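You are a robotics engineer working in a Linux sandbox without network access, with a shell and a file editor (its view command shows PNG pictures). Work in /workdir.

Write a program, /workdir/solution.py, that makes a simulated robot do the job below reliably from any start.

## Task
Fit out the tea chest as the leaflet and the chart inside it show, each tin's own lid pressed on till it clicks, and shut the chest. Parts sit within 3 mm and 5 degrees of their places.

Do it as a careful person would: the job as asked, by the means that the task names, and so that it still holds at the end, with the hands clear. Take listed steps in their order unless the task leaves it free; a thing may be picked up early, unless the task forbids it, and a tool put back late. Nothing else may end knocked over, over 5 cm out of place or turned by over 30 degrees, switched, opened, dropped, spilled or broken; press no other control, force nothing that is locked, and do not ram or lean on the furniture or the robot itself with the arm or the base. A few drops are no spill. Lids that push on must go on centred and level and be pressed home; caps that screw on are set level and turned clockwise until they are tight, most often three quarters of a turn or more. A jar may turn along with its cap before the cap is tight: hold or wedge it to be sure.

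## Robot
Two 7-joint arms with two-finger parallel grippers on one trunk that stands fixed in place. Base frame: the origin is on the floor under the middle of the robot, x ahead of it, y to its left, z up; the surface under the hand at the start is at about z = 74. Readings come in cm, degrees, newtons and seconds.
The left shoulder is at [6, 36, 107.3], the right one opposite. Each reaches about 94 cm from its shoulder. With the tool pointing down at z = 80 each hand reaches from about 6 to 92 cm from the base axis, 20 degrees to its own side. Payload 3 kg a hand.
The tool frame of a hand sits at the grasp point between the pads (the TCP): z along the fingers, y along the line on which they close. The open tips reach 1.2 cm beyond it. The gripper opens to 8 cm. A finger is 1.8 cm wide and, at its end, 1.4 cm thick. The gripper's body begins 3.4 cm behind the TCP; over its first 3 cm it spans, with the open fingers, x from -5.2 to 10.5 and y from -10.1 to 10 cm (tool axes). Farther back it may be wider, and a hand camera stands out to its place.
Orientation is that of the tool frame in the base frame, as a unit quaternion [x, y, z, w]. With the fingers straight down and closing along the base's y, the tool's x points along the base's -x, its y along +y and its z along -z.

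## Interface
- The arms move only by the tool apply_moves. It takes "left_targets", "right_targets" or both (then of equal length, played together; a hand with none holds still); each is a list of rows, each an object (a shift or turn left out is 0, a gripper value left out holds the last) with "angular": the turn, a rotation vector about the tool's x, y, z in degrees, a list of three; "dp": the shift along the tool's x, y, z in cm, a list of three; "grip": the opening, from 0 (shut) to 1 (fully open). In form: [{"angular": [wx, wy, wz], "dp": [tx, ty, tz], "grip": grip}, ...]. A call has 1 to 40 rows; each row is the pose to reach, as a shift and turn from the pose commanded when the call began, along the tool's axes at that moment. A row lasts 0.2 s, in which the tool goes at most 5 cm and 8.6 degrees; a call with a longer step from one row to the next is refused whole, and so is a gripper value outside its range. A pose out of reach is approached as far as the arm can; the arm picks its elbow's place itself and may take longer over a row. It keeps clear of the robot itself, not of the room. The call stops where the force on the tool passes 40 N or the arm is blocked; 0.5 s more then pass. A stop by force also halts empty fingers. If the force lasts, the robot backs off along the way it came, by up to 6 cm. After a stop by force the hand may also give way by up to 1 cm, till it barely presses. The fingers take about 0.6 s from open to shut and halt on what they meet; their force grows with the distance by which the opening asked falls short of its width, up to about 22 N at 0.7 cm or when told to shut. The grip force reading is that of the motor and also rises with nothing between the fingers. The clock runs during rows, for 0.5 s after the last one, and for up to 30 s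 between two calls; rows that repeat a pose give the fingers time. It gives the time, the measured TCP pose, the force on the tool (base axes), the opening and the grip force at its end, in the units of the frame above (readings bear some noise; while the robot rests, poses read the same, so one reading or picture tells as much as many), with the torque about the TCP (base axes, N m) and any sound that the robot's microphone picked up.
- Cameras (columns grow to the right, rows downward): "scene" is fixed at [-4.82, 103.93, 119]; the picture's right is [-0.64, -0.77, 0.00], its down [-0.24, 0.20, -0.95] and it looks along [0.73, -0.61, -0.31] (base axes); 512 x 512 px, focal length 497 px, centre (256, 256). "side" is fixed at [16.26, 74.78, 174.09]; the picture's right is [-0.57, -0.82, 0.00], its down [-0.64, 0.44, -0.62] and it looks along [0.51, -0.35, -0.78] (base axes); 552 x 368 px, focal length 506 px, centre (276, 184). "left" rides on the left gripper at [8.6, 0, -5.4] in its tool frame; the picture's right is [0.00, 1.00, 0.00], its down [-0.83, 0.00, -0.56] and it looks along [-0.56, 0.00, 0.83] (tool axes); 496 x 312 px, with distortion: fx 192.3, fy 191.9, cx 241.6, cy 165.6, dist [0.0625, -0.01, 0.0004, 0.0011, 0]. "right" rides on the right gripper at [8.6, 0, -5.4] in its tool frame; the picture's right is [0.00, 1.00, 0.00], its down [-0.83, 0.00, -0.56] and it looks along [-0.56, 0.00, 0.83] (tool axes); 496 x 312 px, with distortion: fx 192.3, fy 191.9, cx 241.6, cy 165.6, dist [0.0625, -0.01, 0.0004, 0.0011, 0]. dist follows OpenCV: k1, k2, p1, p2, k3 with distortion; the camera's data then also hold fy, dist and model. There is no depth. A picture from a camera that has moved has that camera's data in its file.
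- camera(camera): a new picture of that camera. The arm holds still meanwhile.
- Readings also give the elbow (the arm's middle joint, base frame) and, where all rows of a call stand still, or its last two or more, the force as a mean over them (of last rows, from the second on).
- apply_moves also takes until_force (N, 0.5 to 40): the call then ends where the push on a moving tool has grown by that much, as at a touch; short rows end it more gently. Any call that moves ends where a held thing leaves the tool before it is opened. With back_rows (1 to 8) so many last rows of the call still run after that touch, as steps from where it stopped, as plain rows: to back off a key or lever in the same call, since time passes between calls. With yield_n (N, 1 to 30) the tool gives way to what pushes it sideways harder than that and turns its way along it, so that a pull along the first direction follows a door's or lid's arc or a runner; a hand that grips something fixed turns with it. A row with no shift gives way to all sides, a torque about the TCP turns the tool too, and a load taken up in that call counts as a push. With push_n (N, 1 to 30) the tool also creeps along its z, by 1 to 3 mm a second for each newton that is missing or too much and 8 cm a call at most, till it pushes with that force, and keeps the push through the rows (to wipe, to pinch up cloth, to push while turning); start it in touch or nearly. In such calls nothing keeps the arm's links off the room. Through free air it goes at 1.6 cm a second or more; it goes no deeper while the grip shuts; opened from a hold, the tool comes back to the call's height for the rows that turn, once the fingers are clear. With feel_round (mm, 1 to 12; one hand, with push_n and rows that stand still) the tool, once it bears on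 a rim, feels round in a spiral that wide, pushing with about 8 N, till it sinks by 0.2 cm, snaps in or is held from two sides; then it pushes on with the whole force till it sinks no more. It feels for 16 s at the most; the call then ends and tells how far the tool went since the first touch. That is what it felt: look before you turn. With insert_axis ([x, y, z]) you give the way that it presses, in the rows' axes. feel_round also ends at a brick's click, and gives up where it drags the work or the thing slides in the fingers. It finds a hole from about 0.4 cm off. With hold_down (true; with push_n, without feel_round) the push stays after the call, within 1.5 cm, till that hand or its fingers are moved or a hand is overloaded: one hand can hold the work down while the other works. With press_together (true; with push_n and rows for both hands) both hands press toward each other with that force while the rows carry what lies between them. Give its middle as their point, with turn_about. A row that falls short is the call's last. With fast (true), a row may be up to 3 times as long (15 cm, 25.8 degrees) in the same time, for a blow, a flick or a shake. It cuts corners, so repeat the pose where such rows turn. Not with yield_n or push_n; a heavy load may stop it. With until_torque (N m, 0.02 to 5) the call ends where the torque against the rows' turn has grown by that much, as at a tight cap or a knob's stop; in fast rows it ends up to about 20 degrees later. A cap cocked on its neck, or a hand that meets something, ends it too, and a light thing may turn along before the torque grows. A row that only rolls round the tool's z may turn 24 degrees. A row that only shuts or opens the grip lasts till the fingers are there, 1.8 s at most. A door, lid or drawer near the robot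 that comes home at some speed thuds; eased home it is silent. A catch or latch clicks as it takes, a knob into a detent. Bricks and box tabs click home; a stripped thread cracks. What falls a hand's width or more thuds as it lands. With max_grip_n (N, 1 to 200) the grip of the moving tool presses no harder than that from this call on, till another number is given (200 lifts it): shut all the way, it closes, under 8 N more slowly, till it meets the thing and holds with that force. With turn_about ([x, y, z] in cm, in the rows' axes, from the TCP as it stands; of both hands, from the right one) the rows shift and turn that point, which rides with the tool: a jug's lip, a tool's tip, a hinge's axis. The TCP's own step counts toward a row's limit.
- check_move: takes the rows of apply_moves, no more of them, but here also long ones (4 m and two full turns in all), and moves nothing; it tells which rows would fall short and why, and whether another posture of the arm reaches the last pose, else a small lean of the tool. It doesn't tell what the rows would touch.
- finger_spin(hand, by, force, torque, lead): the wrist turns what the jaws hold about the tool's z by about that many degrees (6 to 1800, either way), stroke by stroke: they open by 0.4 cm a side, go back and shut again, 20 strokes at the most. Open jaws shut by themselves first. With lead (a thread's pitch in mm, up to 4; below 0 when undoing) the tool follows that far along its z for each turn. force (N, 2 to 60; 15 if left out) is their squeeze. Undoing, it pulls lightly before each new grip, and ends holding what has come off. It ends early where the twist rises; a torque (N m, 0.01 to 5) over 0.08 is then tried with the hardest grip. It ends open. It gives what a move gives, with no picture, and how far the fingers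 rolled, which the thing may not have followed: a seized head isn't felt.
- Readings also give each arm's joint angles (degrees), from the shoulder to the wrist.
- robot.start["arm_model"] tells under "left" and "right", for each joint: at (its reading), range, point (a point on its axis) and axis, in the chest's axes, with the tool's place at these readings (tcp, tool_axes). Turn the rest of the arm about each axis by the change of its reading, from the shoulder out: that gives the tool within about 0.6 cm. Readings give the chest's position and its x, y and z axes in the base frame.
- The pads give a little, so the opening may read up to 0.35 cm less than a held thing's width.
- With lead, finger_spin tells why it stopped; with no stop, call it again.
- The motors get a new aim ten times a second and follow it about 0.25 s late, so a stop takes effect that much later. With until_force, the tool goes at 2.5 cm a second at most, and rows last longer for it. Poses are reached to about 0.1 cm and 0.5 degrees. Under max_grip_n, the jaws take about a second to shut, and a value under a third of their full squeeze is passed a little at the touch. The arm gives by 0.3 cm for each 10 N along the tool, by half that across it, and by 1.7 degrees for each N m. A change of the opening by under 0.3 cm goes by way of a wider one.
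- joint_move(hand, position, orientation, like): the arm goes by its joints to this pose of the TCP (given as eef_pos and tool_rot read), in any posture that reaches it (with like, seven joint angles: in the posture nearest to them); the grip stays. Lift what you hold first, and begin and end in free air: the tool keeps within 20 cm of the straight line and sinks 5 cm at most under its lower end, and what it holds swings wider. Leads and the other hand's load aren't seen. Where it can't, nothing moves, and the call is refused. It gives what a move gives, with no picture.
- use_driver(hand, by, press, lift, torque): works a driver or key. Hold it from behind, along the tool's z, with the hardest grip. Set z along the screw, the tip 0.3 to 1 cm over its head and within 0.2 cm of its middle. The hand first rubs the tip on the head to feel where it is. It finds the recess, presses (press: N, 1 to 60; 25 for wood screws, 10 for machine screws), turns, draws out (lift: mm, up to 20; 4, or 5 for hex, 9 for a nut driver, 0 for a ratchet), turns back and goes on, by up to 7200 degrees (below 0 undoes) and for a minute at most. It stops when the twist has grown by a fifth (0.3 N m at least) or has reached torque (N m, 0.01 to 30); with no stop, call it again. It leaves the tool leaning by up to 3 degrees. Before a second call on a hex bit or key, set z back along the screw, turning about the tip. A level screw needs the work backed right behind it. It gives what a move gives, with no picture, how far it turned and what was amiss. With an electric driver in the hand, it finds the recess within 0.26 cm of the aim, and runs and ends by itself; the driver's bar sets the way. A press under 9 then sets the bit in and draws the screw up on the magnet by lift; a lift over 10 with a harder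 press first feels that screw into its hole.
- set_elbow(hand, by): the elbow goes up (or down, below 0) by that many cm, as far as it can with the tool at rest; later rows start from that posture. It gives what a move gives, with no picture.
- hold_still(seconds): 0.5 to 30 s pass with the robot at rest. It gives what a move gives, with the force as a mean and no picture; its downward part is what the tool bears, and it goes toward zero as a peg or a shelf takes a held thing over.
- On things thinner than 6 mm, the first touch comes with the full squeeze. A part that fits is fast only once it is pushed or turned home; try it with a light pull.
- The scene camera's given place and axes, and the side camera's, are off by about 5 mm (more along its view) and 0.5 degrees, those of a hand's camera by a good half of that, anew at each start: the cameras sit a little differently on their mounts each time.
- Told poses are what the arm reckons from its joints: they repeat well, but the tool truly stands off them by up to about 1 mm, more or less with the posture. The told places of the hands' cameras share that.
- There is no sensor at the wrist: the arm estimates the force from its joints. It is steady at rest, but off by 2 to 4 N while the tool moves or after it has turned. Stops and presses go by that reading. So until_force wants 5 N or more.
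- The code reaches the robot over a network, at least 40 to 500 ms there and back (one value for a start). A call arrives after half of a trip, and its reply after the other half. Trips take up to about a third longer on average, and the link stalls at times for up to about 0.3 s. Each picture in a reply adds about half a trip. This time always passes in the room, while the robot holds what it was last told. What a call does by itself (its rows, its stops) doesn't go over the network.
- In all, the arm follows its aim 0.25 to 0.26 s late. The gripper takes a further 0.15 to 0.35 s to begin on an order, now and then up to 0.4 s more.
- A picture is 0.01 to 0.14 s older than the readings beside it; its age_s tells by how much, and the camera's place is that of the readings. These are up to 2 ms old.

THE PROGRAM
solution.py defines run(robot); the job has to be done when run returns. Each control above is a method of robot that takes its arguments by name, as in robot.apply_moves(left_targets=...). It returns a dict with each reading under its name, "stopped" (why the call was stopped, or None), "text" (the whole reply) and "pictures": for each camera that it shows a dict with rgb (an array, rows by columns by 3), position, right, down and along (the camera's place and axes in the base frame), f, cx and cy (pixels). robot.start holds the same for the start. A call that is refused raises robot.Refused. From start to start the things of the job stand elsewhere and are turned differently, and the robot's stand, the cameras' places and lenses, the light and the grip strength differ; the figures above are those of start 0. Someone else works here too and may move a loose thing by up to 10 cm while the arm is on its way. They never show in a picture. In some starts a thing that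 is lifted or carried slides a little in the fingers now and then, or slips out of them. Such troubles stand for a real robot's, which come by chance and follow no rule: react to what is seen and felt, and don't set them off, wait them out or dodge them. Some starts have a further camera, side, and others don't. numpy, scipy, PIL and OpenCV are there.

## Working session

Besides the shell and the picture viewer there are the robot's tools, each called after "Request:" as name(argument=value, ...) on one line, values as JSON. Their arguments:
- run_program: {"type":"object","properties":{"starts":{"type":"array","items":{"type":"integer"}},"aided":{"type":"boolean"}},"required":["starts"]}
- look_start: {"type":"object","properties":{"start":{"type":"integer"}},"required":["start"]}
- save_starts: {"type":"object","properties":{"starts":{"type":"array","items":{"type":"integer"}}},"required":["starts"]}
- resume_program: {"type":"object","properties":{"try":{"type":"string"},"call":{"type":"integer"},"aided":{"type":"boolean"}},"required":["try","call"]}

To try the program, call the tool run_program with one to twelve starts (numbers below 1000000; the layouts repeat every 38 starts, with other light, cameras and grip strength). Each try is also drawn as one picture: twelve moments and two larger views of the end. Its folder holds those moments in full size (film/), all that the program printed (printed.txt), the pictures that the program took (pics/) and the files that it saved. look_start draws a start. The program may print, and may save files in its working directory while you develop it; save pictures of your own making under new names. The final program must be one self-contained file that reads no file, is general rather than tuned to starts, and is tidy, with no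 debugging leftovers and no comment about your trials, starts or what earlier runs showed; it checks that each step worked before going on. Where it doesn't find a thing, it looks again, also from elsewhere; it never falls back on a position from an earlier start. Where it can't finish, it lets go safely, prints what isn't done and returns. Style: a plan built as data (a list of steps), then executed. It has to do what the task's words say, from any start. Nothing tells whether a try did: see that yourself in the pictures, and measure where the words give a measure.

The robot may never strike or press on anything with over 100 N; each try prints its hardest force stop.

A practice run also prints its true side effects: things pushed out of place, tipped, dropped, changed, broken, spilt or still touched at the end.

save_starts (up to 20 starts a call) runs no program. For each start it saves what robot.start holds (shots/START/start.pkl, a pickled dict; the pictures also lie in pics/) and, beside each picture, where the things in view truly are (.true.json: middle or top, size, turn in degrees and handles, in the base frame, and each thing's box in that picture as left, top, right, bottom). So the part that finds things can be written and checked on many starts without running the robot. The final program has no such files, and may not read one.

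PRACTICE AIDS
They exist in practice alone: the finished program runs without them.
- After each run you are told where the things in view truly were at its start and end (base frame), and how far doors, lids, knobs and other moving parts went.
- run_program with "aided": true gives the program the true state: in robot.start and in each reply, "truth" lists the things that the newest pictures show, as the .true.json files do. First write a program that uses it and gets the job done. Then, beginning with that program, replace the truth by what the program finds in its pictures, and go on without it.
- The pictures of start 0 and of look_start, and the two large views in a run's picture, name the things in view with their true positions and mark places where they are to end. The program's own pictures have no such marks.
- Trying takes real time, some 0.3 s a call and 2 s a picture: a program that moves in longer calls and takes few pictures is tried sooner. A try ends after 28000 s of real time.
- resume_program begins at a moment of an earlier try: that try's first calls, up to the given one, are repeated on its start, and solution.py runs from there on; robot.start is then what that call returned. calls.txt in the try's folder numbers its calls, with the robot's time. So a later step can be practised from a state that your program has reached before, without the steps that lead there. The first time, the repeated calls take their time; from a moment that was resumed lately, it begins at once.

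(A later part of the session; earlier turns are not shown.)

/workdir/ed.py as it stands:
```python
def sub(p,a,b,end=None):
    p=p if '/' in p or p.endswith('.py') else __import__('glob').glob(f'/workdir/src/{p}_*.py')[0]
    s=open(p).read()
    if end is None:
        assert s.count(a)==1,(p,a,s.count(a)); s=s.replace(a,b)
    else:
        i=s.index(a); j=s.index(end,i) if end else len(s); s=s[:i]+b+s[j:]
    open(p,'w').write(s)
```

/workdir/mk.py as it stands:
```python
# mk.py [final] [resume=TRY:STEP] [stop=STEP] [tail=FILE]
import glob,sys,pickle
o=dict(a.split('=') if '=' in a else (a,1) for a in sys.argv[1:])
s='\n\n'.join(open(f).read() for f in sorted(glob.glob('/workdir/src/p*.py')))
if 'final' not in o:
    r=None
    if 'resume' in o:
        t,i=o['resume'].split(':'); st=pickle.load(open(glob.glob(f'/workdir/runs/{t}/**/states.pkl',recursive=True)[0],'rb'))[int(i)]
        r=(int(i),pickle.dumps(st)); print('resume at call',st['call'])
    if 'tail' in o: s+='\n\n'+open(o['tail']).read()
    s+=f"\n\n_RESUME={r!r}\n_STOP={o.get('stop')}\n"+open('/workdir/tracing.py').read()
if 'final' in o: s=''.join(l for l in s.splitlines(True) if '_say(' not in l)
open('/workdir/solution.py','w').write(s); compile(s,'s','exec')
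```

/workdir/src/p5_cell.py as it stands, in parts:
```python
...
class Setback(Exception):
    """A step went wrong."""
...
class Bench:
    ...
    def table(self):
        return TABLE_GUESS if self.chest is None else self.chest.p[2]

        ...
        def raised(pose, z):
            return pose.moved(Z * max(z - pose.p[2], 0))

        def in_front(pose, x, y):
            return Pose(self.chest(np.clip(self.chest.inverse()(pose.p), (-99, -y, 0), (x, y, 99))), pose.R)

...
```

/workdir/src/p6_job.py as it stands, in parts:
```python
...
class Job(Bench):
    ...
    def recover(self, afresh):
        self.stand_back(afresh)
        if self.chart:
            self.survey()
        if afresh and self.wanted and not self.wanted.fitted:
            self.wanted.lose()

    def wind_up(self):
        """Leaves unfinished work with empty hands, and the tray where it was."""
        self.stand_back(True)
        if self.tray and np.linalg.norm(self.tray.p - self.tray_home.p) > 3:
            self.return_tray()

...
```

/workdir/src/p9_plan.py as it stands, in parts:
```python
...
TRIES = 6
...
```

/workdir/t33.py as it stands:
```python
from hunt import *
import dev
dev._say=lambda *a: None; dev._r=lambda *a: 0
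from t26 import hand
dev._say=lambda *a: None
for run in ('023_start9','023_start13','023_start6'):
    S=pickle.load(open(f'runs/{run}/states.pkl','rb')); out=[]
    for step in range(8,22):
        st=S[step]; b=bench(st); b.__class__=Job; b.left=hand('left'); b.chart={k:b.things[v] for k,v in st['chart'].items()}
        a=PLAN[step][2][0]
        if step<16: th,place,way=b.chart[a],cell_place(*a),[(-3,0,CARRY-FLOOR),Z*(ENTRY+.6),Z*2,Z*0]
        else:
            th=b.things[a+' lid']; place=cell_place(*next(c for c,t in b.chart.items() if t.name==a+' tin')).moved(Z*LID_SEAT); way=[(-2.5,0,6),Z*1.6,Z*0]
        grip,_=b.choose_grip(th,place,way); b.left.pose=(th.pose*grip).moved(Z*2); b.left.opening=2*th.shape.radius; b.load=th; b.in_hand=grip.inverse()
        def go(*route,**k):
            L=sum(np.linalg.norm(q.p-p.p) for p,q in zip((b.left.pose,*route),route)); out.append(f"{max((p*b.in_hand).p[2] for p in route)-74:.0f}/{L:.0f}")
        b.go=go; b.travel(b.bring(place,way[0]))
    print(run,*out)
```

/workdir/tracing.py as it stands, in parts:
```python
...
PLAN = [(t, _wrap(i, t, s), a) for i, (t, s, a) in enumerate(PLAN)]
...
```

```bash
cd /workdir && sed -n 283,350p src/p6_job.py && cat src/p2_hand.py
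```

```text
        yaws = range(-180, 180, 180 if isinstance(thing.shape, Plate) else 15)
        place, yaw = max(itertools.product(sorted(places, key=rooms.get)[-6:], yaws),
                         key=lambda option: merit(*option))
        _say("   place", _r(self.tray.inverse()(place.p)), yaw, merit(place, yaw))
        return place * Pose.flat(0, 0, 0, yaw)

    def meeting(self, shape, held, opening):
        """A grip of the right hand on the top of what the left hand holds so, and the thing's pose for it; or None."""
        holder, options = hand_solids(held, opening + 1.2), []
        for grip in shape.grips():
            if grip.pose.tilt < 145 or grip.askew or abs(grip.pose.p[1]) > 5:
                continue
            apart = min(gap(grip.pose(hand_points(grip.width + spare) - Z * back), holder)
                        for spare, back in ((0, 0), (2.4, 0), (2.4, 2)))
            across = unit(grip.pose.R[:, 2] - held.R[:, 2] + 1e-9)
            for up in (-Z, *(turn(Z, yaw) @ X for yaw in range(0, 360, 45))):
                ahead = np.cross(across, held.R @ up)
                if apart < 0.2 or np.linalg.norm(ahead) < 0.2:
                    continue
                R = unit([ahead, across, np.cross(ahead, across)])
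                pose = Pose(MEETING + Z * self.table - R @ (held.p + grip.pose.p) / 2, R)
                give, take = pose * held, pose * grip.pose
                room = min(apart, self.left.spare_reach(give), self.right.spare_reach(take), 0.8)
                if room > 0:
                    options.append((room + 0.01 * min(give.tilt, take.tilt, 125) + 0.004 * grip.pose.tilt
                                    - 0.002 * max(abs(give.heading + 20), abs(take.heading)), (grip, pose)))
        return max(options, key=lambda option: option[0], default=(0, None))[1]

    def hand_over(self, grip, pose):
        """The right hand takes the left hand's load by that grip and at that pose."""
        left, right = self.left, self.right
        give, take = pose * self.in_hand.inverse(), pose * grip.pose
        _say("   meeting", _r(grip.pose.p), grip.pose.tilt, [(round(p.heading), round(p.tilt)) for p in (give, take)])
        midway, before = tool(give.p, give.heading - left.roll(give) / 2), take.nudged((0, 0, -7, 0, 0, 0))
        self.travel(midway)
        self.go(give, step=2.5)
        aside = tool(before.p - Y * 12, take.heading - right.roll(take) / 2)
        if not right.move(aside, before, opening=grip.width + 2.4):
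            raise Setback(f"the right hand was {right.stopped}")
        right.move(take, step=0.6, until_force=GUARD)
        if np.linalg.norm(right.pose.p - take.p) < 0.5 and self.holding():
            right.grip(0)
        if not 0.25 < right.opening < grip.width + 0.6:
            right.grip(grip.width + 2.4)
            right.move(before, step=1.5)
            raise Setback(f"the right hand missed the {self.load.name}")
        self.let_go(left.opening + 1.2)
        left.move(left.pose.nudged((0, 0, -6, 0, 0, 0)), step=1.0)
        left.move(midway.moved((-4, 22, 6)))

    def set_up(self, thing):
        """Takes a thing as it lies and stands it on the tray; the right hand helps to turn it over."""
        hand, grip = self.left, self.any_grip(thing)
        if grip is None:
            self.drag(thing)
            raise Setback(f"the {thing.name} lay where the hand had no room to take it")
        goal = thing.pose * grip.pose
        self.travel(goal.nudged((0, 0, -4, 0, 0, 0)), grip.width + 1.4)
        if not hand.feel(goal, 0.7):
            hand.move(hand.pose.nudged((0, 0, -0.12, 0, 0, 0)))
        if np.linalg.norm(hand.pose.p - goal.p) > 0.7:
            raise Setback(f"the fingers did not get round the {thing.name}")
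        held = Pose(hand.pose.inverse()(goal.p)) * (grip.settled or grip.pose).inverse()
        self.seize(thing, held, grip.width, 1.0)
        self.go(hand.pose.moved(Z * 3), step=0.7)
        if grip.pose.tilt > 145:
            grip = held.inverse()
            place = self.free_place(hand, thing, grip)
# ---------------------------------------------------------------------- hands

class Hand:
    """One arm with its gripper and camera."""

    def __init__(self, robot, side):
        self.robot, self.side, self.mount = robot, side, Pose()
        self.shoulder = np.add(robot.start["chest position"], (6, 36 if side == "left" else -36, 0))
        self.read(robot.start)

    def read(self, reply):
        self.pose = Pose(reply[f"{self.side}_eef_pos"],
                         Rotation.from_quat(reply[f"{self.side}_tool_rot"]).as_matrix())
        self.opening = reply[f"{self.side}_grip_width"]
        self.force = np.array(reply[f"{self.side}_wrist_force"], float)
        self.stopped, self.text = reply["stopped"], reply["text"]
        self.heard = " ".join(row for row in reply["text"].splitlines() if row.startswith("heard"))

    def clicked(self):
        return "snap" in self.heard or "click" in self.heard

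    def play(self, rows, **options):
        try:
            self.read(self.robot.apply_moves(**{f"{self.side}_targets": rows}, **options))
        except self.robot.Refused as refusal:
            self.stopped = f"refused ({refusal})"
        return not self.stopped

    def move(self, *goals, opening=None, step=4.0, **options):
        """Goes through the goals in straight lines, step cm a row. Tells whether it got through."""
        poses = [self.pose]
        for goal in goals:
            rolled = self.roll(goal) - self.roll(poses[-1])
            if abs(rolled) > 140:
                poses += between(poses[-1], tool((poses[-1].p + goal.p) / 2, poses[-1].heading + rolled / 2), step)
            poses += between(poses[-1], goal, step)
        grip = {} if opening is None else {"grip": opening / 8}
        for first in range(1, len(poses), 40):
            ways = [self.pose.inverse() * pose for pose in poses[first:first + 40]]
            if not self.play([{"dp": w.p.tolist(), "angular": w.spin().tolist(), **grip} for w in ways], **options):
                return False
            if np.linalg.norm(self.pose.p - poses[:first + 40][-1].p) > 1.5:
                self.stopped = "short of its goal"
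                return False
        return True

    def feel(self, goal, slack):
        """Goes gently to the goal and tells whether it met nothing. The force reading drifts,
        so it goes on twice more where it stops farther than slack from the goal."""
        for _ in range(3):
            through = self.move(goal, step=0.25, until_force=5)
            if through or np.linalg.norm(self.pose.p - goal.p) < slack:
                break
        return through

    def settle(self, goal):
        """Takes out what a move has left of its way."""
        for _ in range(2):
            miss = self.pose.inverse() * goal
            if np.linalg.norm(miss.p) < 0.08 and np.linalg.norm(miss.spin()) < 0.4:
                break
            self.move(self.pose.nudged(0.7 * np.r_[miss.p, miss.spin()]), step=1.0)

    def grip(self, opening, **options):
        self.play([{"grip": opening / 8}], **options)

    def look(self):
        return View(self.robot.camera(camera=self.side)["pictures"][self.side], self)

    def spare_reach(self, pose):
        """How much farther (cm) the arm could stretch at this pose; less where the wrist is near its stop."""
        wrist = pose((0, 0, -20.7)) - self.shoulder
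        along = wrist @ pose.R[:, 2]
        return min(71.2 - np.hypot(along, np.sqrt(wrist @ wrist - along ** 2) - 8.8), (160 - abs(self.roll(pose))) / 3)

    def roll(self, pose):
        """How far the wrist is rolled from the middle of its range at this pose."""
        x, y, _ = pose.p - self.shoulder
        return wrap(pose.heading - np.degrees(np.arctan2(y, x)) + 45 * np.sign(self.shoulder[1]))
```

```bash
cd /workdir && cp -r src tmp/src_v8 && python - <<'E'
from ed import sub
sub('p5','''    """A step went wrong."""
''','''    """A step went wrong."""


class Missing(Setback):
    """A thing is nowhere on the table."""
''')
sub('p6','''raise Setback(f"the {thing.name} is not to be seen")''','''raise Missing(f"the {thing.name} is not to be seen")''')
sub('p9','TRIES = 6\n','TRIES, SEARCHES = 6, 2\n')
sub('p9','def run(robot):','''def carry_out(job, task, step, arguments):
    """Tries a step till it works, with a fresh look at the table after each setback. Tells whether it did."""
    searches = 0
    for attempt in range(TRIES):
        try:
            if attempt:
                job.recover(afresh=attempt > 1)
            step(job, *arguments)
            return True
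        except Setback as trouble:
            print(f"Trying to {task}: {trouble}.")
            searches += isinstance(trouble, Missing)
            if searches == SEARCHES:
                break
    return False


def run(robot):
    job = Job(robot)
    for done, entry in enumerate(PLAN):
        if not carry_out(job, *entry):
            print("Not done:", "; ".join(task for task, _, _ in PLAN[done:]))
            try:
                job.wind_up()
            except Setback as trouble:
                print(f"Trying to wind up: {trouble}.")
            return
    print("The tea chest is fitted out and shut.")
''','')
E
python mk.py && cat tracing.py && cat dev.py | head -30; time python t33.py
```

```text
# ---- development tracing (not part of the final program)
import time as _time, traceback as _tb, pickle as _pickle, sys as _sys
_log = open("log.txt", "w"); _n = [0]; _job = []
def _say(*a): print(*a, file=_log, flush=True)
def _r(v, n=2): return np.round(np.asarray(v, float), n).tolist()
def _who(): return "<".join([f.name for f in _tb.extract_stack()[::-1][2:] if f.name not in ("play", "move", "run", "go") and f.name[0] not in "_<"][:3])
_play, _look, _fit, _init, _run0 = Hand.play, Hand.look, fit, Job.__init__, run
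_known = ("left_", "right_", "chest ", "time_s", "left joints", "right joints")
def _p(self, rows, **o):
    _n[0] += 1; ok = _play(self, rows, **o); j = _job[0]
    extra = [l for l in self.text.split("\n") if l and not l.startswith(_known) and not l.startswith("stopped in")]
    el = [l for l in self.text.split("\n") if l.startswith(self.side + "_elbow")]
    loc = _r(j.chest.inverse()(self.pose.p)) if j.chest is not None else ""
    _say(f"{_n[0]:3d} {self.side[0]} {_who()} n{len(rows)} {o or ''} p{_r(self.pose.p,1)} c{loc} h{self.pose.heading:.0f} F{_r(self.force,1)} w{self.opening}",
         el[0][11:] if self.side == "right" and el else "", (self.stopped or "").replace("the force on the tool changed by as much as was asked; the commanded pose now lies on the row's line, as far along as the tool got", "F"), extra or "")
    return ok
def _l(self):
    _n[0] += 1; v = _look(self); v.number = _n[0]; _say(f"{_n[0]:3d} {self.side[0]} look {_who()}"); return v
_fits = []
def fit(views, outline, pose, sigma, *a, **k):
    f = _fit(views, outline, pose, sigma, *a, **k); w = _who()
    if "recognise" not in w and "tried" not in w and "find_cover" not in w and not (w.startswith("centre") and f.support < 0.5) and not ("check_load" in w and len(a[0]) == 3):
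        d = pose.inverse() * f.pose
        _say(f"      fit#{len(_fits)} {w} {[v.number for v in views]} d{_r(d.p)} r{_r(d.spin(),1)} -> {_r(f.pose.p)} {f.pose.yaw:.1f} s{f.support:.2f} n{f.count}",
             f"mount {_r(views[0].hand.mount.p)} {_r(views[0].hand.mount.spin())}" if k.get("calibrate") else "")
        _fits.append([(v.number, v.hand.side, v.opening, _r([*v.hand.mount.p, *v.hand.mount.spin()], 4),
                       placed(outline(f.pose.inverse()(v.camera.p)), f.pose).astype("float32")) for v in views])
    return f
def _i(self, robot): _init(self, robot); _job.append(self)
Hand.play, Hand.look, Job.__init__ = _p, _l, _i
def _state(j):
    P = lambda p: None if p is None else (p.p, p.R)
    return dict(chest=P(j.chest), tray=P(j.tray), tray_home=P(j.tray_home), angle=j.angle, lm=P(j.left.mount), rm=P(j.right.mount),
                chart={k: v.name for k, v in j.chart.items()}, things={k: (P(t.pose), t.fitted) for k, t in j.things.items()}, lost={k: P(t.lost_at) for k, t in j.things.items()}, call=_n[0])
def _restore(j, s):
    P = lambda p: None if p is None else Pose(p[0], np.array(p[1]))
    j.chest, j.tray, j.tray_home, j.angle, j.left.mount, j.right.mount = P(s["chest"]), P(s["tray"]), P(s["tray_home"]), s["angle"], P(s["lm"]), P(s["rm"])
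    j.chart = {k: j.things[v] for k, v in s["chart"].items()}; _n[0] = s["call"]
    for k, (p, f) in s["things"].items(): j.things[k].pose, j.things[k].fitted, j.things[k].lost_at = P(p), f, (lambda l: P(l) if l is not None and len(l) == 2 else None)(s.get("lost", {}).get(k))
_states = {}
def _wrap(i, task, step):
    def _w(job, *a):
        if _RESUME and i < _RESUME[0]: return
        if _RESUME and i == _RESUME[0] and not _states: _restore(job, _pickle.loads(_RESUME[1]))
        if _STOP is not None and i >= _STOP: return
        _states.setdefault(i, _state(job)); _pickle.dump(_states, open("states.pkl", "wb"))
        _say(f"=== step {i} after call {_n[0]}: {task}"); t = _time.process_time()
        try: return step(job, *a)
        except Setback as e: _say("!!! setback", e); raise
        finally:
            _say(f"    cpu {_time.process_time()-t:.1f}"); _pickle.dump(_fits, open("fits.pkl", "wb"))
            if i == 0: _say({k: v.name for k, v in job.chart.items()}); _say({k: None if t.pose is None else _r(t.pose.p, 1) for k, t in job.things.items()})
            if _sys.exc_info()[0] is None: _states[i + 1] = _state(job); _pickle.dump(_states, open("states.pkl", "wb"))
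    return _w
PLAN = [(t, _wrap(i, t, s), a) for i, (t, s, a) in enumerate(PLAN)]

_locate = locate; _hunts = []
def locate(views, thing, spot):
    r = _locate(views, thing, spot); m = views[0].hand.mount
    _hunts.append(dict(name=thing.name, spot=spot, numbers=[v.number for v in views], state=_state(_job[0]), mount=_r([*m.p, *m.spin()], 4), found=(r[0].p, r[0].R, r[1])))
    _pickle.dump(_hunts, open("drops.pkl", "wb")); return r

import json, glob, cv2, numpy as np, os, sys
from scipy.spatial.transform import Rotation
def build(parts=None):
    fs=parts or sorted(glob.glob('/workdir/src/p*.py'))
    return '\n\n'.join(open(f).read() for f in fs)
exec(build())
CAM=Pose((8.6,0,-5.4),np.array([[0,1,0],[-.8277,0,-.5612],[-.5612,0,.8277]]).T)
u,_,v=np.linalg.svd(CAM.R); CAM.R=u@v
class FakeHand:
    def __init__(s,m=None): s.mount=Pose().nudged(np.zeros(6) if m is None else np.array(m,float)); s.opening=8.
def load(f,hand,opening=8.):
    f=f[:-4] if f.endswith('.png') else f
    d=json.load(open(f+'.json')); d['rgb']=cv2.imread(f+'.png')[...,::-1]
    u,_,v=np.linalg.svd(np.array([d[k] for k in ("right","down","along")],float).T)
    hand.pose=Pose(d['position'],u@v)*CAM.inverse(); hand.opening=opening
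    w=View(d,hand); w.name=f; return w
def draw(view,edges=None,s=3,span=None,image=None,pts=None,gamma=0.7,mask=False):
    im=cv2.resize(view.rgb[...,::-1],None,fx=s,fy=s,interpolation=cv2.INTER_CUBIC).clip(0,255)
    im=(255*(im/255.)**gamma).astype('uint8').copy()
    if mask: im[cv2.resize(view.free,None,fx=s,fy=s,interpolation=cv2.INTER_NEAREST)==0,2]=200
    def dot(p,c): cv2.circle(im,tuple(int(round(16*((a+.5)*s-.5))) for a in p),14,c,-1,cv2.LINE_AA,4)
    if edges is not None and len(edges):
        if span:
            e,found,ac,ok=match(view,edges,span); ok=ok>MIN_EDGE
            at=view.project(e[:,:3])
            for p,q,k in zip(at,found,ok): dot(p,(0,255,0) if k and np.linalg.norm(p-q)<1 else (0,0,255))
        else:
            for p in view.project(edges[:,:3]): dot(p,(0,255,0))
    if pts is not None:
        for p in view.project(np.array(pts)).reshape(-1,2): dot(p,(255,255,0))
023_start9 9/17 23/70 23/67 23/81 9/19 23/70 23/68 23/73 12/49 12/53 12/31 12/57 12/42 12/27
023_start13 9/19 23/71 9/47 23/84 9/17 23/69 9/39 23/73 12/61 12/59 12/27 12/64 12/43 12/38
023_start6 23/46 23/69 23/68 23/82 9/19 23/71 23/67 23/74 12/48 12/52 12/29 12/57 12/41 12/27
real	0m16.586s
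user	0m16.303s
sys	0m0.426s
```

```bash
cd /workdir && python - <<'E'
from ed import sub
sub('p5','''        routes = [[start, end],''','''        ways = [[start, end],
                *([start, in_front(start, x, y), in_front(end, x, y), end] for y in (22, 28) for x in (-4, -9))]
        routes = [[start, *(raised(pose, level + up) for pose in way), end]
                  for way, up in [*itertools.product(ways, (0, 0.8)), (ways[0], 14)]]
''','        need, rooms')
E
sed -n 58,95p src/p5_cell.py; grep -n "def between" -A12 src/p1_core.py; python mk.py; time python t33.py
```

```text
            (thing.pose, thing.shape) for thing in self.things.values()
            if thing.pose is not None and thing is not self.load and thing not in but]

    def ground(self):
        """What a thing may lie on, as solids."""
        return ([(self.chest, box) for box in (TABLE, *CHEST_PARTS)]
                + [(self.tray, box) for box in (TRAY_BOARD, *RAILS)])

    def travel(self, goal, opening=None):
        """Up, across by the lowest way that is clear of the cover, and down to the goal."""
        hand = self.left
        level = self.table + CARRY - min((self.bulk(8) @ pose.R[2]).min() for pose in (hand.pose, goal))

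        def raised(pose, z):
            return pose.moved(Z * max(z - pose.p[2], 0))

        def in_front(pose, x, y):
            return Pose(self.chest(np.clip(self.chest.inverse()(pose.p), (-99, -y, 0), (x, y, 99))), pose.R)

        def room(poses):
            return self.room(poses, max(hand.opening, opening or 0))

        start, end = raised(hand.pose, level), raised(goal, level)
        ways = [[start, end],
                *([start, in_front(start, x, y), in_front(end, x, y), end] for y in (22, 28) for x in (-4, -9))]
        routes = [[start, *(raised(pose, level + up) for pose in way), end]
                  for way, up in [*itertools.product(ways, (0, 0.8)), (ways[0], 14)]]
        need, rooms = min(1.5, room([start, end]) - 0.1), []
        for route in routes:
            rooms.append(room([pose for a, b in zip(route, route[1:]) for pose in between(a, b, 2.5)]))
            if rooms[-1] >= need:
                break
        if min(max(rooms), room([goal])) < 0.5: _say("   note tight", _r(rooms), _r(room([goal])))
        if min(max(rooms), room([goal])) < -0.1:
            raise Setback("something is in the left hand's way")
        route = [hand.pose, *routes[int(np.argmax(rooms))], goal]
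        route = [b for a, b in zip(route, route[1:]) if len(between(a, b, 0.05)) > 1]
        self.go(*route, opening=opening, step=2.5 if self.load else 4.0)
86:def between(start, end, step):
87-    """Poses along the straight way, at most step cm and twice as many degrees apart."""
88-    way = start.inverse() * end
89-    n = int(max(np.linalg.norm(way.p) / step, np.linalg.norm(way.spin()) / (2 * step))) + 1
90-    return [start.nudged(np.r_[way.p, way.spin()] * (i + 1) / n) for i in range(n)]
91-
92-
93-def corners(low, high):
94-    return np.array([[x, y, z] for x in (low[0], high[0]) for y in (low[1], high[1])
95-                     for z in (low[2], high[2])], float)
96-
97-
98-# ------------------------------------------------------------------- pictures
023_start9 9/17 9/43 9/55 9/66 9/19 9/44 9/41 9/47 12/49 12/53 12/31 12/57 12/42 12/27
023_start13 9/19 9/44 9/44 9/58 9/17 9/43 9/39 9/47 12/61 12/59 12/27 12/64 12/43 12/38
023_start6 9/33 9/42 9/59 9/70 9/19 9/45 9/41 9/53 12/48 12/52 12/29 12/57 12/41 12/27
real	0m14.063s
user	0m14.062s
sys	0m0.200s
```

Request:
run_program(starts=[11,12,14,16,17,18])

```text
start 11: the program ran to its end; ended at 756 s after 421 calls; force stops 0; side effects: none; picture: runs/032_start11/film.png
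truly, at the start (base frame, cm): tea chest middle [74.1, 29.6, 76.7], turned -92.0 degrees; long divider middle [87.6, -6.0, 76.9], turned -99.0 degrees; short divider middle [83.7, 2.2, 76.9], turned -99.0 degrees; short divider middle [81.5, -12.7, 76.9], turned -99.0 degrees; short divider middle [77.7, -4.5, 76.9], turned -99.0 degrees; green tea tin middle [72.8, 50.7, 78.0], turned -105.0 degrees; red tea tin middle [64.0, 68.0, 78.0], turned -91.0 degrees; yellow tea tin middle [81.9, 59.2, 78.0], turned -77.0 degrees; blue tea tin middle [63.8, 50.8, 78.0], turned -105.0 degrees; white tea tin middle [73.0, 67.9, 78.0], turned -91.0 degrees; purple tea tin middle [63.9, 59.4, 78.0], turned -77.0 degrees; tea infuser middle [82.0, 67.8, 78.2], turned 179.0 degrees; small honey jar middle [72.9, 59.3, 78.1], turned -91.0 degrees; green tin lid middle [71.1, -3.5, 75.6], turned 171.0 degrees; red tin lid middle [61.2, -11.3, 75.6], turned 171.0 degrees; yellow tin lid middle [63.9, 6.9, 75.6], turned 171.0 degrees
truly, at the end (base frame, cm): tea chest middle [74.2, 29.6, 76.7], turned -92.0 degrees; long divider middle [74.2, 29.6, 77.0], turned -92.0 degrees; short divider middle [74.4, 35.8, 77.0], turned -2.0 degrees; short divider middle [74.3, 29.6, 77.0], turned -2.0 degrees; short divider middle [74.0, 23.4, 77.0], turned -2.0 degrees; green tea tin middle [77.7, 38.7, 78.1], turned -93.0 degrees; red tea tin middle [77.4, 32.5, 78.1], turned -92.0 degrees; yellow tea tin middle [77.4, 26.4, 78.1], turned -93.0 degrees; blue tea tin middle [71.4, 38.9, 78.1], turned -91.0 degrees; white tea tin middle [71.3, 32.8, 78.1], turned -92.0 degrees; purple tea tin middle [71.1, 26.6, 78.1], turned -93.0 degrees; tea infuser middle [77.1, 20.2, 78.3], turned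 147.0 degrees; small honey jar middle [70.9, 20.4, 78.2], turned -92.0 degrees; green tin lid middle [77.7, 38.7, 80.9], turned -141.0 degrees; red tin lid middle [77.4, 32.5, 80.9], turned -135.0 degrees; yellow tin lid middle [77.4, 26.4, 80.9], turned 134.0 degrees
The tea chest is fitted out and shut.

start 12: the program ran to its end; ended at 830 s after 443 calls; force stops 0; side effects: none; picture: runs/032_start12/film.png
truly, at the start (base frame, cm): tea chest middle [74.3, 27.5, 76.7], turned -89.0 degrees; long divider middle [87.9, -4.6, 76.9], turned -93.0 degrees; short divider middle [83.3, 3.2, 76.9], turned -93.0 degrees; short divider middle [82.5, -11.8, 76.9], turned -93.0 degrees; short divider middle [77.9, -4.0, 76.9], turned -93.0 degrees; green tea tin middle [73.0, 49.4, 78.0], turned -104.0 degrees; red tea tin middle [64.0, 66.6, 78.0], turned -90.0 degrees; yellow tea tin middle [82.0, 58.0, 78.0], turned -76.0 degrees; blue tea tin middle [64.0, 49.4, 78.0], turned -104.0 degrees; white tea tin middle [73.0, 66.6, 78.0], turned -90.0 degrees; purple tea tin middle [64.0, 58.0, 78.0], turned -76.0 degrees; tea infuser middle [82.0, 66.6, 78.2], turned 180.0 degrees; small honey jar middle [73.0, 58.0, 78.1], turned -90.0 degrees; green tin lid middle [71.2, -3.6, 75.6], turned 177.0 degrees; red tin lid middle [62.1, -12.3, 75.6], turned 177.0 degrees; yellow tin lid middle [63.2, 6.1, 75.6], turned 177.0 degrees
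truly, at the end (base frame, cm): tea chest middle [73.8, 27.0, 76.7], turned -89.0 degrees; long divider middle [73.8, 27.0, 77.0], turned -89.0 degrees; short divider middle [73.7, 33.2, 77.0], turned 2.0 degrees; short divider middle [73.8, 27.0, 77.0], turned 1.0 degrees; short divider middle [73.9, 20.8, 77.0], turned 2.0 degrees; green tea tin middle [76.7, 36.3, 78.1], turned -90.0 degrees; red tea tin middle [76.8, 30.0, 78.1], turned -92.0 degrees; yellow tea tin middle [77.0, 23.9, 78.1], turned -91.0 degrees; blue tea tin middle [70.4, 36.1, 78.1], turned -92.0 degrees; white tea tin middle [70.5, 30.0, 78.1], turned -90.0 degrees; purple tea tin middle [70.8, 23.8, 78.1], turned -90.0 degrees; tea infuser middle [77.0, 17.7, 78.3], turned 151.0 degrees; small honey jar middle [70.9, 17.5, 78.2], turned -91.0 degrees; green tin lid middle [76.7, 36.3, 80.9], turned -127.0 degrees; red tin lid middle [76.8, 30.0, 80.9], turned -126.0 degrees; yellow tin lid middle [77.0, 23.9, 80.9], turned 144.0 degrees
Trying to fit the first short divider: the first short divider is not to be seen in the fingers.
The tea chest is fitted out and shut.

start 14: the program ran to its end; ended at 850 s after 450 calls; force stops 0; side effects: none; picture: runs/032_start14/film.png
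truly, at the start (base frame, cm): tea chest middle [75.3, 30.1, 76.7], turned -91.0 degrees; long divider middle [87.6, -6.3, 76.9], turned -99.0 degrees; short divider middle [83.8, 1.9, 76.9], turned -99.0 degrees; short divider middle [81.6, -12.9, 76.9], turned -99.0 degrees; short divider middle [77.8, -4.8, 76.9], turned -99.0 degrees; green tea tin middle [73.2, 51.2, 78.0], turned -102.0 degrees; red tea tin middle [63.6, 68.0, 78.0], turned -88.0 degrees; yellow tea tin middle [81.9, 60.1, 78.0], turned -74.0 degrees; blue tea tin middle [64.2, 50.8, 78.0], turned -102.0 degrees; white tea tin middle [72.6, 68.3, 78.0], turned -88.0 degrees; purple tea tin middle [63.9, 59.4, 78.0], turned -74.0 degrees; tea infuser middle [81.6, 68.7, 78.2], turned -178.0 degrees; small honey jar middle [72.9, 59.7, 78.1], turned -88.0 degrees; green tin lid middle [71.1, -3.8, 75.6], turned 171.0 degrees; red tin lid middle [61.3, -11.6, 75.6], turned 171.0 degrees; yellow tin lid middle [64.0, 6.6, 75.6], turned 171.0 degrees
truly, at the end (base frame, cm): tea chest middle [75.4, 30.0, 76.7], turned -91.0 degrees; long divider middle [75.4, 30.0, 77.0], turned -91.0 degrees; short divider middle [75.5, 36.2, 77.0], turned -1.0 degrees; short divider middle [75.4, 30.0, 77.0], turned -2.0 degrees; short divider middle [75.2, 23.8, 77.0], turned -1.0 degrees; green tea tin middle [78.6, 39.2, 78.1], turned -86.0 degrees; red tea tin middle [78.5, 32.9, 78.1], turned -88.0 degrees; yellow tea tin middle [78.5, 26.9, 78.1], turned -92.0 degrees; blue tea tin middle [72.6, 39.3, 78.1], turned -92.0 degrees; white tea tin middle [72.4, 33.0, 78.1], turned -92.0 degrees; purple tea tin middle [72.3, 26.9, 78.1], turned -92.0 degrees; tea infuser middle [78.3, 20.6, 78.3], turned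 150.0 degrees; small honey jar middle [72.1, 20.8, 78.2], turned -92.0 degrees; green tin lid middle [78.6, 39.2, 80.9], turned -144.0 degrees; red tin lid middle [78.5, 32.9, 80.9], turned -134.0 degrees; yellow tin lid middle [78.5, 26.9, 80.9], turned 135.0 degrees
Trying to press the green lid on: the green lid is not to be seen in the fingers.
The tea chest is fitted out and shut.

start 16: the program ran to its end; ended at 770 s after 363 calls; force stops 0; side effects: none; picture: runs/032_start16/film.png
truly, at the start (base frame, cm): tea chest middle [69.6, 27.7, 76.7], turned -89.0 degrees; long divider middle [88.0, -2.6, 76.9], turned -83.0 degrees; short divider middle [82.2, 4.2, 76.9], turned -83.0 degrees; short divider middle [83.9, -10.7, 76.9], turned -83.0 degrees; short divider middle [78.1, -3.8, 76.9], turned -83.0 degrees; green tea tin middle [73.0, 49.4, 78.0], turned -104.0 degrees; red tea tin middle [64.0, 66.6, 78.0], turned -90.0 degrees; yellow tea tin middle [82.0, 58.0, 78.0], turned -76.0 degrees; blue tea tin middle [64.0, 49.4, 78.0], turned -104.0 degrees; white tea tin middle [73.0, 66.6, 78.0], turned -90.0 degrees; purple tea tin middle [64.0, 58.0, 78.0], turned -76.0 degrees; tea infuser middle [82.0, 66.6, 78.2], turned 180.0 degrees; small honey jar middle [73.0, 58.0, 78.1], turned -90.0 degrees; green tin lid middle [71.4, -4.6, 75.6], turned -173.0 degrees; red tin lid middle [63.9, -14.7, 75.6], turned -173.0 degrees; yellow tin lid middle [61.8, 3.5, 75.6], turned -173.0 degrees
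truly, at the end (base frame, cm): tea chest middle [69.4, 27.8, 76.7], turned -89.0 degrees; long divider middle [69.4, 27.8, 77.0], turned -89.0 degrees; short divider middle [69.3, 34.0, 77.0], turned 2.0 degrees; short divider middle [69.4, 27.8, 77.0], turned 1.0 degrees; short divider middle [69.5, 21.7, 77.0], turned 1.0 degrees; green tea tin middle [73.1, 49.1, 78.0], turned -103.0 degrees; red tea tin middle [64.0, 66.6, 78.0], turned -90.0 degrees; yellow tea tin middle [82.0, 58.0, 78.0], turned -76.0 degrees; blue tea tin middle [68.0, 53.1, 78.0], turned -103.0 degrees; white tea tin middle [73.0, 66.6, 78.0], turned -90.0 degrees; purple tea tin middle [64.0, 58.0, 78.0], turned -76.0 degrees; tea infuser middle [82.0, 66.6, 78.2], turned -180.0 degrees; small honey jar middle [73.0, 58.0, 78.1], turned -90.0 degrees; green tin lid middle [71.1, -4.5, 75.6], turned -174.0 degrees; red tin lid middle [63.6, -14.7, 75.6], turned -174.0 degrees; yellow tin lid middle [61.6, 3.6, 75.6], turned -173.0 degrees
Trying to fill cell 1 of the back row: the green tin has turned in the fingers.
Trying to fill cell 1 of the back row: the green tin has turned in the fingers.
Trying to fill cell 1 of the back row: the green tin has turned in the fingers.
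Trying to fill cell 1 of the back row: the green tin is not to be seen in the fingers.
Trying to fill cell 1 of the back row: the green tin has turned in the fingers.
Trying to fill cell 1 of the back row: the green tin has turned in the fingers.
Not done: fill cell 1 of the back row; fill cell 2 of the back row; fill cell 3 of the back row; fill cell 4 of the back row; fill cell 1 of the front row; fill cell 2 of the front row; fill cell 3 of the front row; fill cell 4 of the front row; press the green lid on; press the red lid on; press the yellow lid on; press the blue lid on; press the white lid on; press the purple lid on; shut the chest

start 17: the program ran to its end; ended at 741 s after 431 calls; force stops 0; side effects: none; picture: runs/032_start17/film.png
truly, at the start (base frame, cm): tea chest middle [71.7, 27.5, 76.7], turned -100.0 degrees; long divider middle [87.7, -4.1, 76.9], turned -93.0 degrees; short divider middle [83.1, 3.6, 76.9], turned -93.0 degrees; short divider middle [82.4, -11.4, 76.9], turned -93.0 degrees; short divider middle [77.8, -3.6, 76.9], turned -93.0 degrees; green tea tin middle [73.0, 49.4, 78.0], turned -104.0 degrees; red tea tin middle [64.0, 66.6, 78.0], turned -90.0 degrees; yellow tea tin middle [82.0, 58.0, 78.0], turned -76.0 degrees; blue tea tin middle [64.0, 49.4, 78.0], turned -104.0 degrees; white tea tin middle [73.0, 66.6, 78.0], turned -90.0 degrees; purple tea tin middle [64.0, 58.0, 78.0], turned -76.0 degrees; tea infuser middle [82.0, 66.6, 78.2], turned 180.0 degrees; small honey jar middle [73.0, 58.0, 78.1], turned -90.0 degrees; green tin lid middle [71.1, -3.3, 75.6], turned 177.0 degrees; red tin lid middle [62.0, -12.0, 75.6], turned 177.0 degrees; yellow tin lid middle [62.9, 6.4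, 75.6], turned 177.0 degrees
truly, at the end (base frame, cm): tea chest middle [71.9, 27.5, 76.7], turned -100.0 degrees; long divider middle [71.9, 27.5, 77.0], turned -100.0 degrees; short divider middle [73.0, 33.6, 77.0], turned -10.0 degrees; short divider middle [71.9, 27.5, 77.0], turned -10.0 degrees; short divider middle [70.8, 21.5, 77.0], turned -10.0 degrees; green tea tin middle [76.7, 36.2, 78.1], turned -100.0 degrees; red tea tin middle [75.4, 30.1, 78.1], turned -101.0 degrees; yellow tea tin middle [74.5, 24.0, 78.1], turned -101.0 degrees; blue tea tin middle [70.6, 37.2, 78.1], turned -100.0 degrees; white tea tin middle [69.4, 31.2, 78.1], turned -100.0 degrees; purple tea tin middle [68.3, 25.0, 78.1], turned -100.0 degrees; tea infuser middle [73.3, 17.9, 78.3], turned 139.0 degrees; small honey jar middle [67.3, 18.9, 78.2], turned -101.0 degrees; green tin lid middle [76.7, 36.2, 80.9], turned -143.0 degrees; red tin lid middle [75.4, 30.1, 80.9], turned -138.0 degrees; yellow tin lid middle [74.5, 24.0, 80.9], turned 127.0 degrees
The tea chest is fitted out and shut.

start 18: the program ran to its end; ended at 772 s after 472 calls; force stops 0; side effects: none; picture: runs/032_start18/film.png
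truly, at the start (base frame, cm): tea chest middle [70.7, 28.5, 76.7], turned -100.0 degrees; long divider middle [87.9, -3.3, 76.9], turned -91.0 degrees; short divider middle [83.0, 4.3, 76.9], turned -91.0 degrees; short divider middle [82.8, -10.7, 76.9], turned -91.0 degrees; short divider middle [77.9, -3.1, 76.9], turned -91.0 degrees; green tea tin middle [73.4, 49.7, 78.0], turned -102.0 degrees; red tea tin middle [63.9, 66.6, 78.0], turned -88.0 degrees; yellow tea tin middle [82.1, 58.5, 78.0], turned -74.0 degrees; blue tea tin middle [64.4, 49.4, 78.0], turned -102.0 degrees; white tea tin middle [72.9, 66.9, 78.0], turned -88.0 degrees; purple tea tin middle [64.2, 58.0, 78.0], turned -74.0 degrees; tea infuser middle [81.9, 67.1, 78.2], turned -178.0 degrees; small honey jar middle [73.2, 58.3, 78.1], turned -88.0 degrees; green tin lid middle [71.2, -3.0, 75.6], turned 179.0 degrees; red tin lid middle [62.5, -12.1, 75.6], turned 179.0 degrees; yellow tin lid middle [62.8, 6.3, 75.6], turned 179.0 degrees
truly, at the end (base frame, cm): tea chest middle [70.7, 28.3, 76.7], turned -100.0 degrees; long divider middle [70.7, 28.3, 77.0], turned -99.0 degrees; short divider middle [71.7, 34.4, 77.0], turned -10.0 degrees; short divider middle [70.7, 28.3, 77.0], turned -10.0 degrees; short divider middle [69.7, 22.2, 77.0], turned -9.0 degrees; green tea tin middle [75.4, 36.8, 78.1], turned -96.0 degrees; red tea tin middle [74.5, 30.9, 78.1], turned -99.0 degrees; yellow tea tin middle [73.3, 24.7, 78.1], turned -100.0 degrees; blue tea tin middle [69.2, 37.9, 78.1], turned -101.0 degrees; white tea tin middle [68.2, 31.8, 78.1], turned -100.0 degrees; purple tea tin middle [67.2, 25.8, 78.1], turned -100.0 degrees; tea infuser middle [72.3, 18.7,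 78.3], turned 142.0 degrees; small honey jar middle [66.3, 19.5, 78.2], turned -99.0 degrees; green tin lid middle [75.4, 36.8, 80.9], turned -137.0 degrees; red tin lid middle [74.5, 30.9, 80.9], turned -134.0 degrees; yellow tin lid middle [73.3, 24.7, 80.9], turned 125.0 degrees
The tea chest is fitted out and shut.
```

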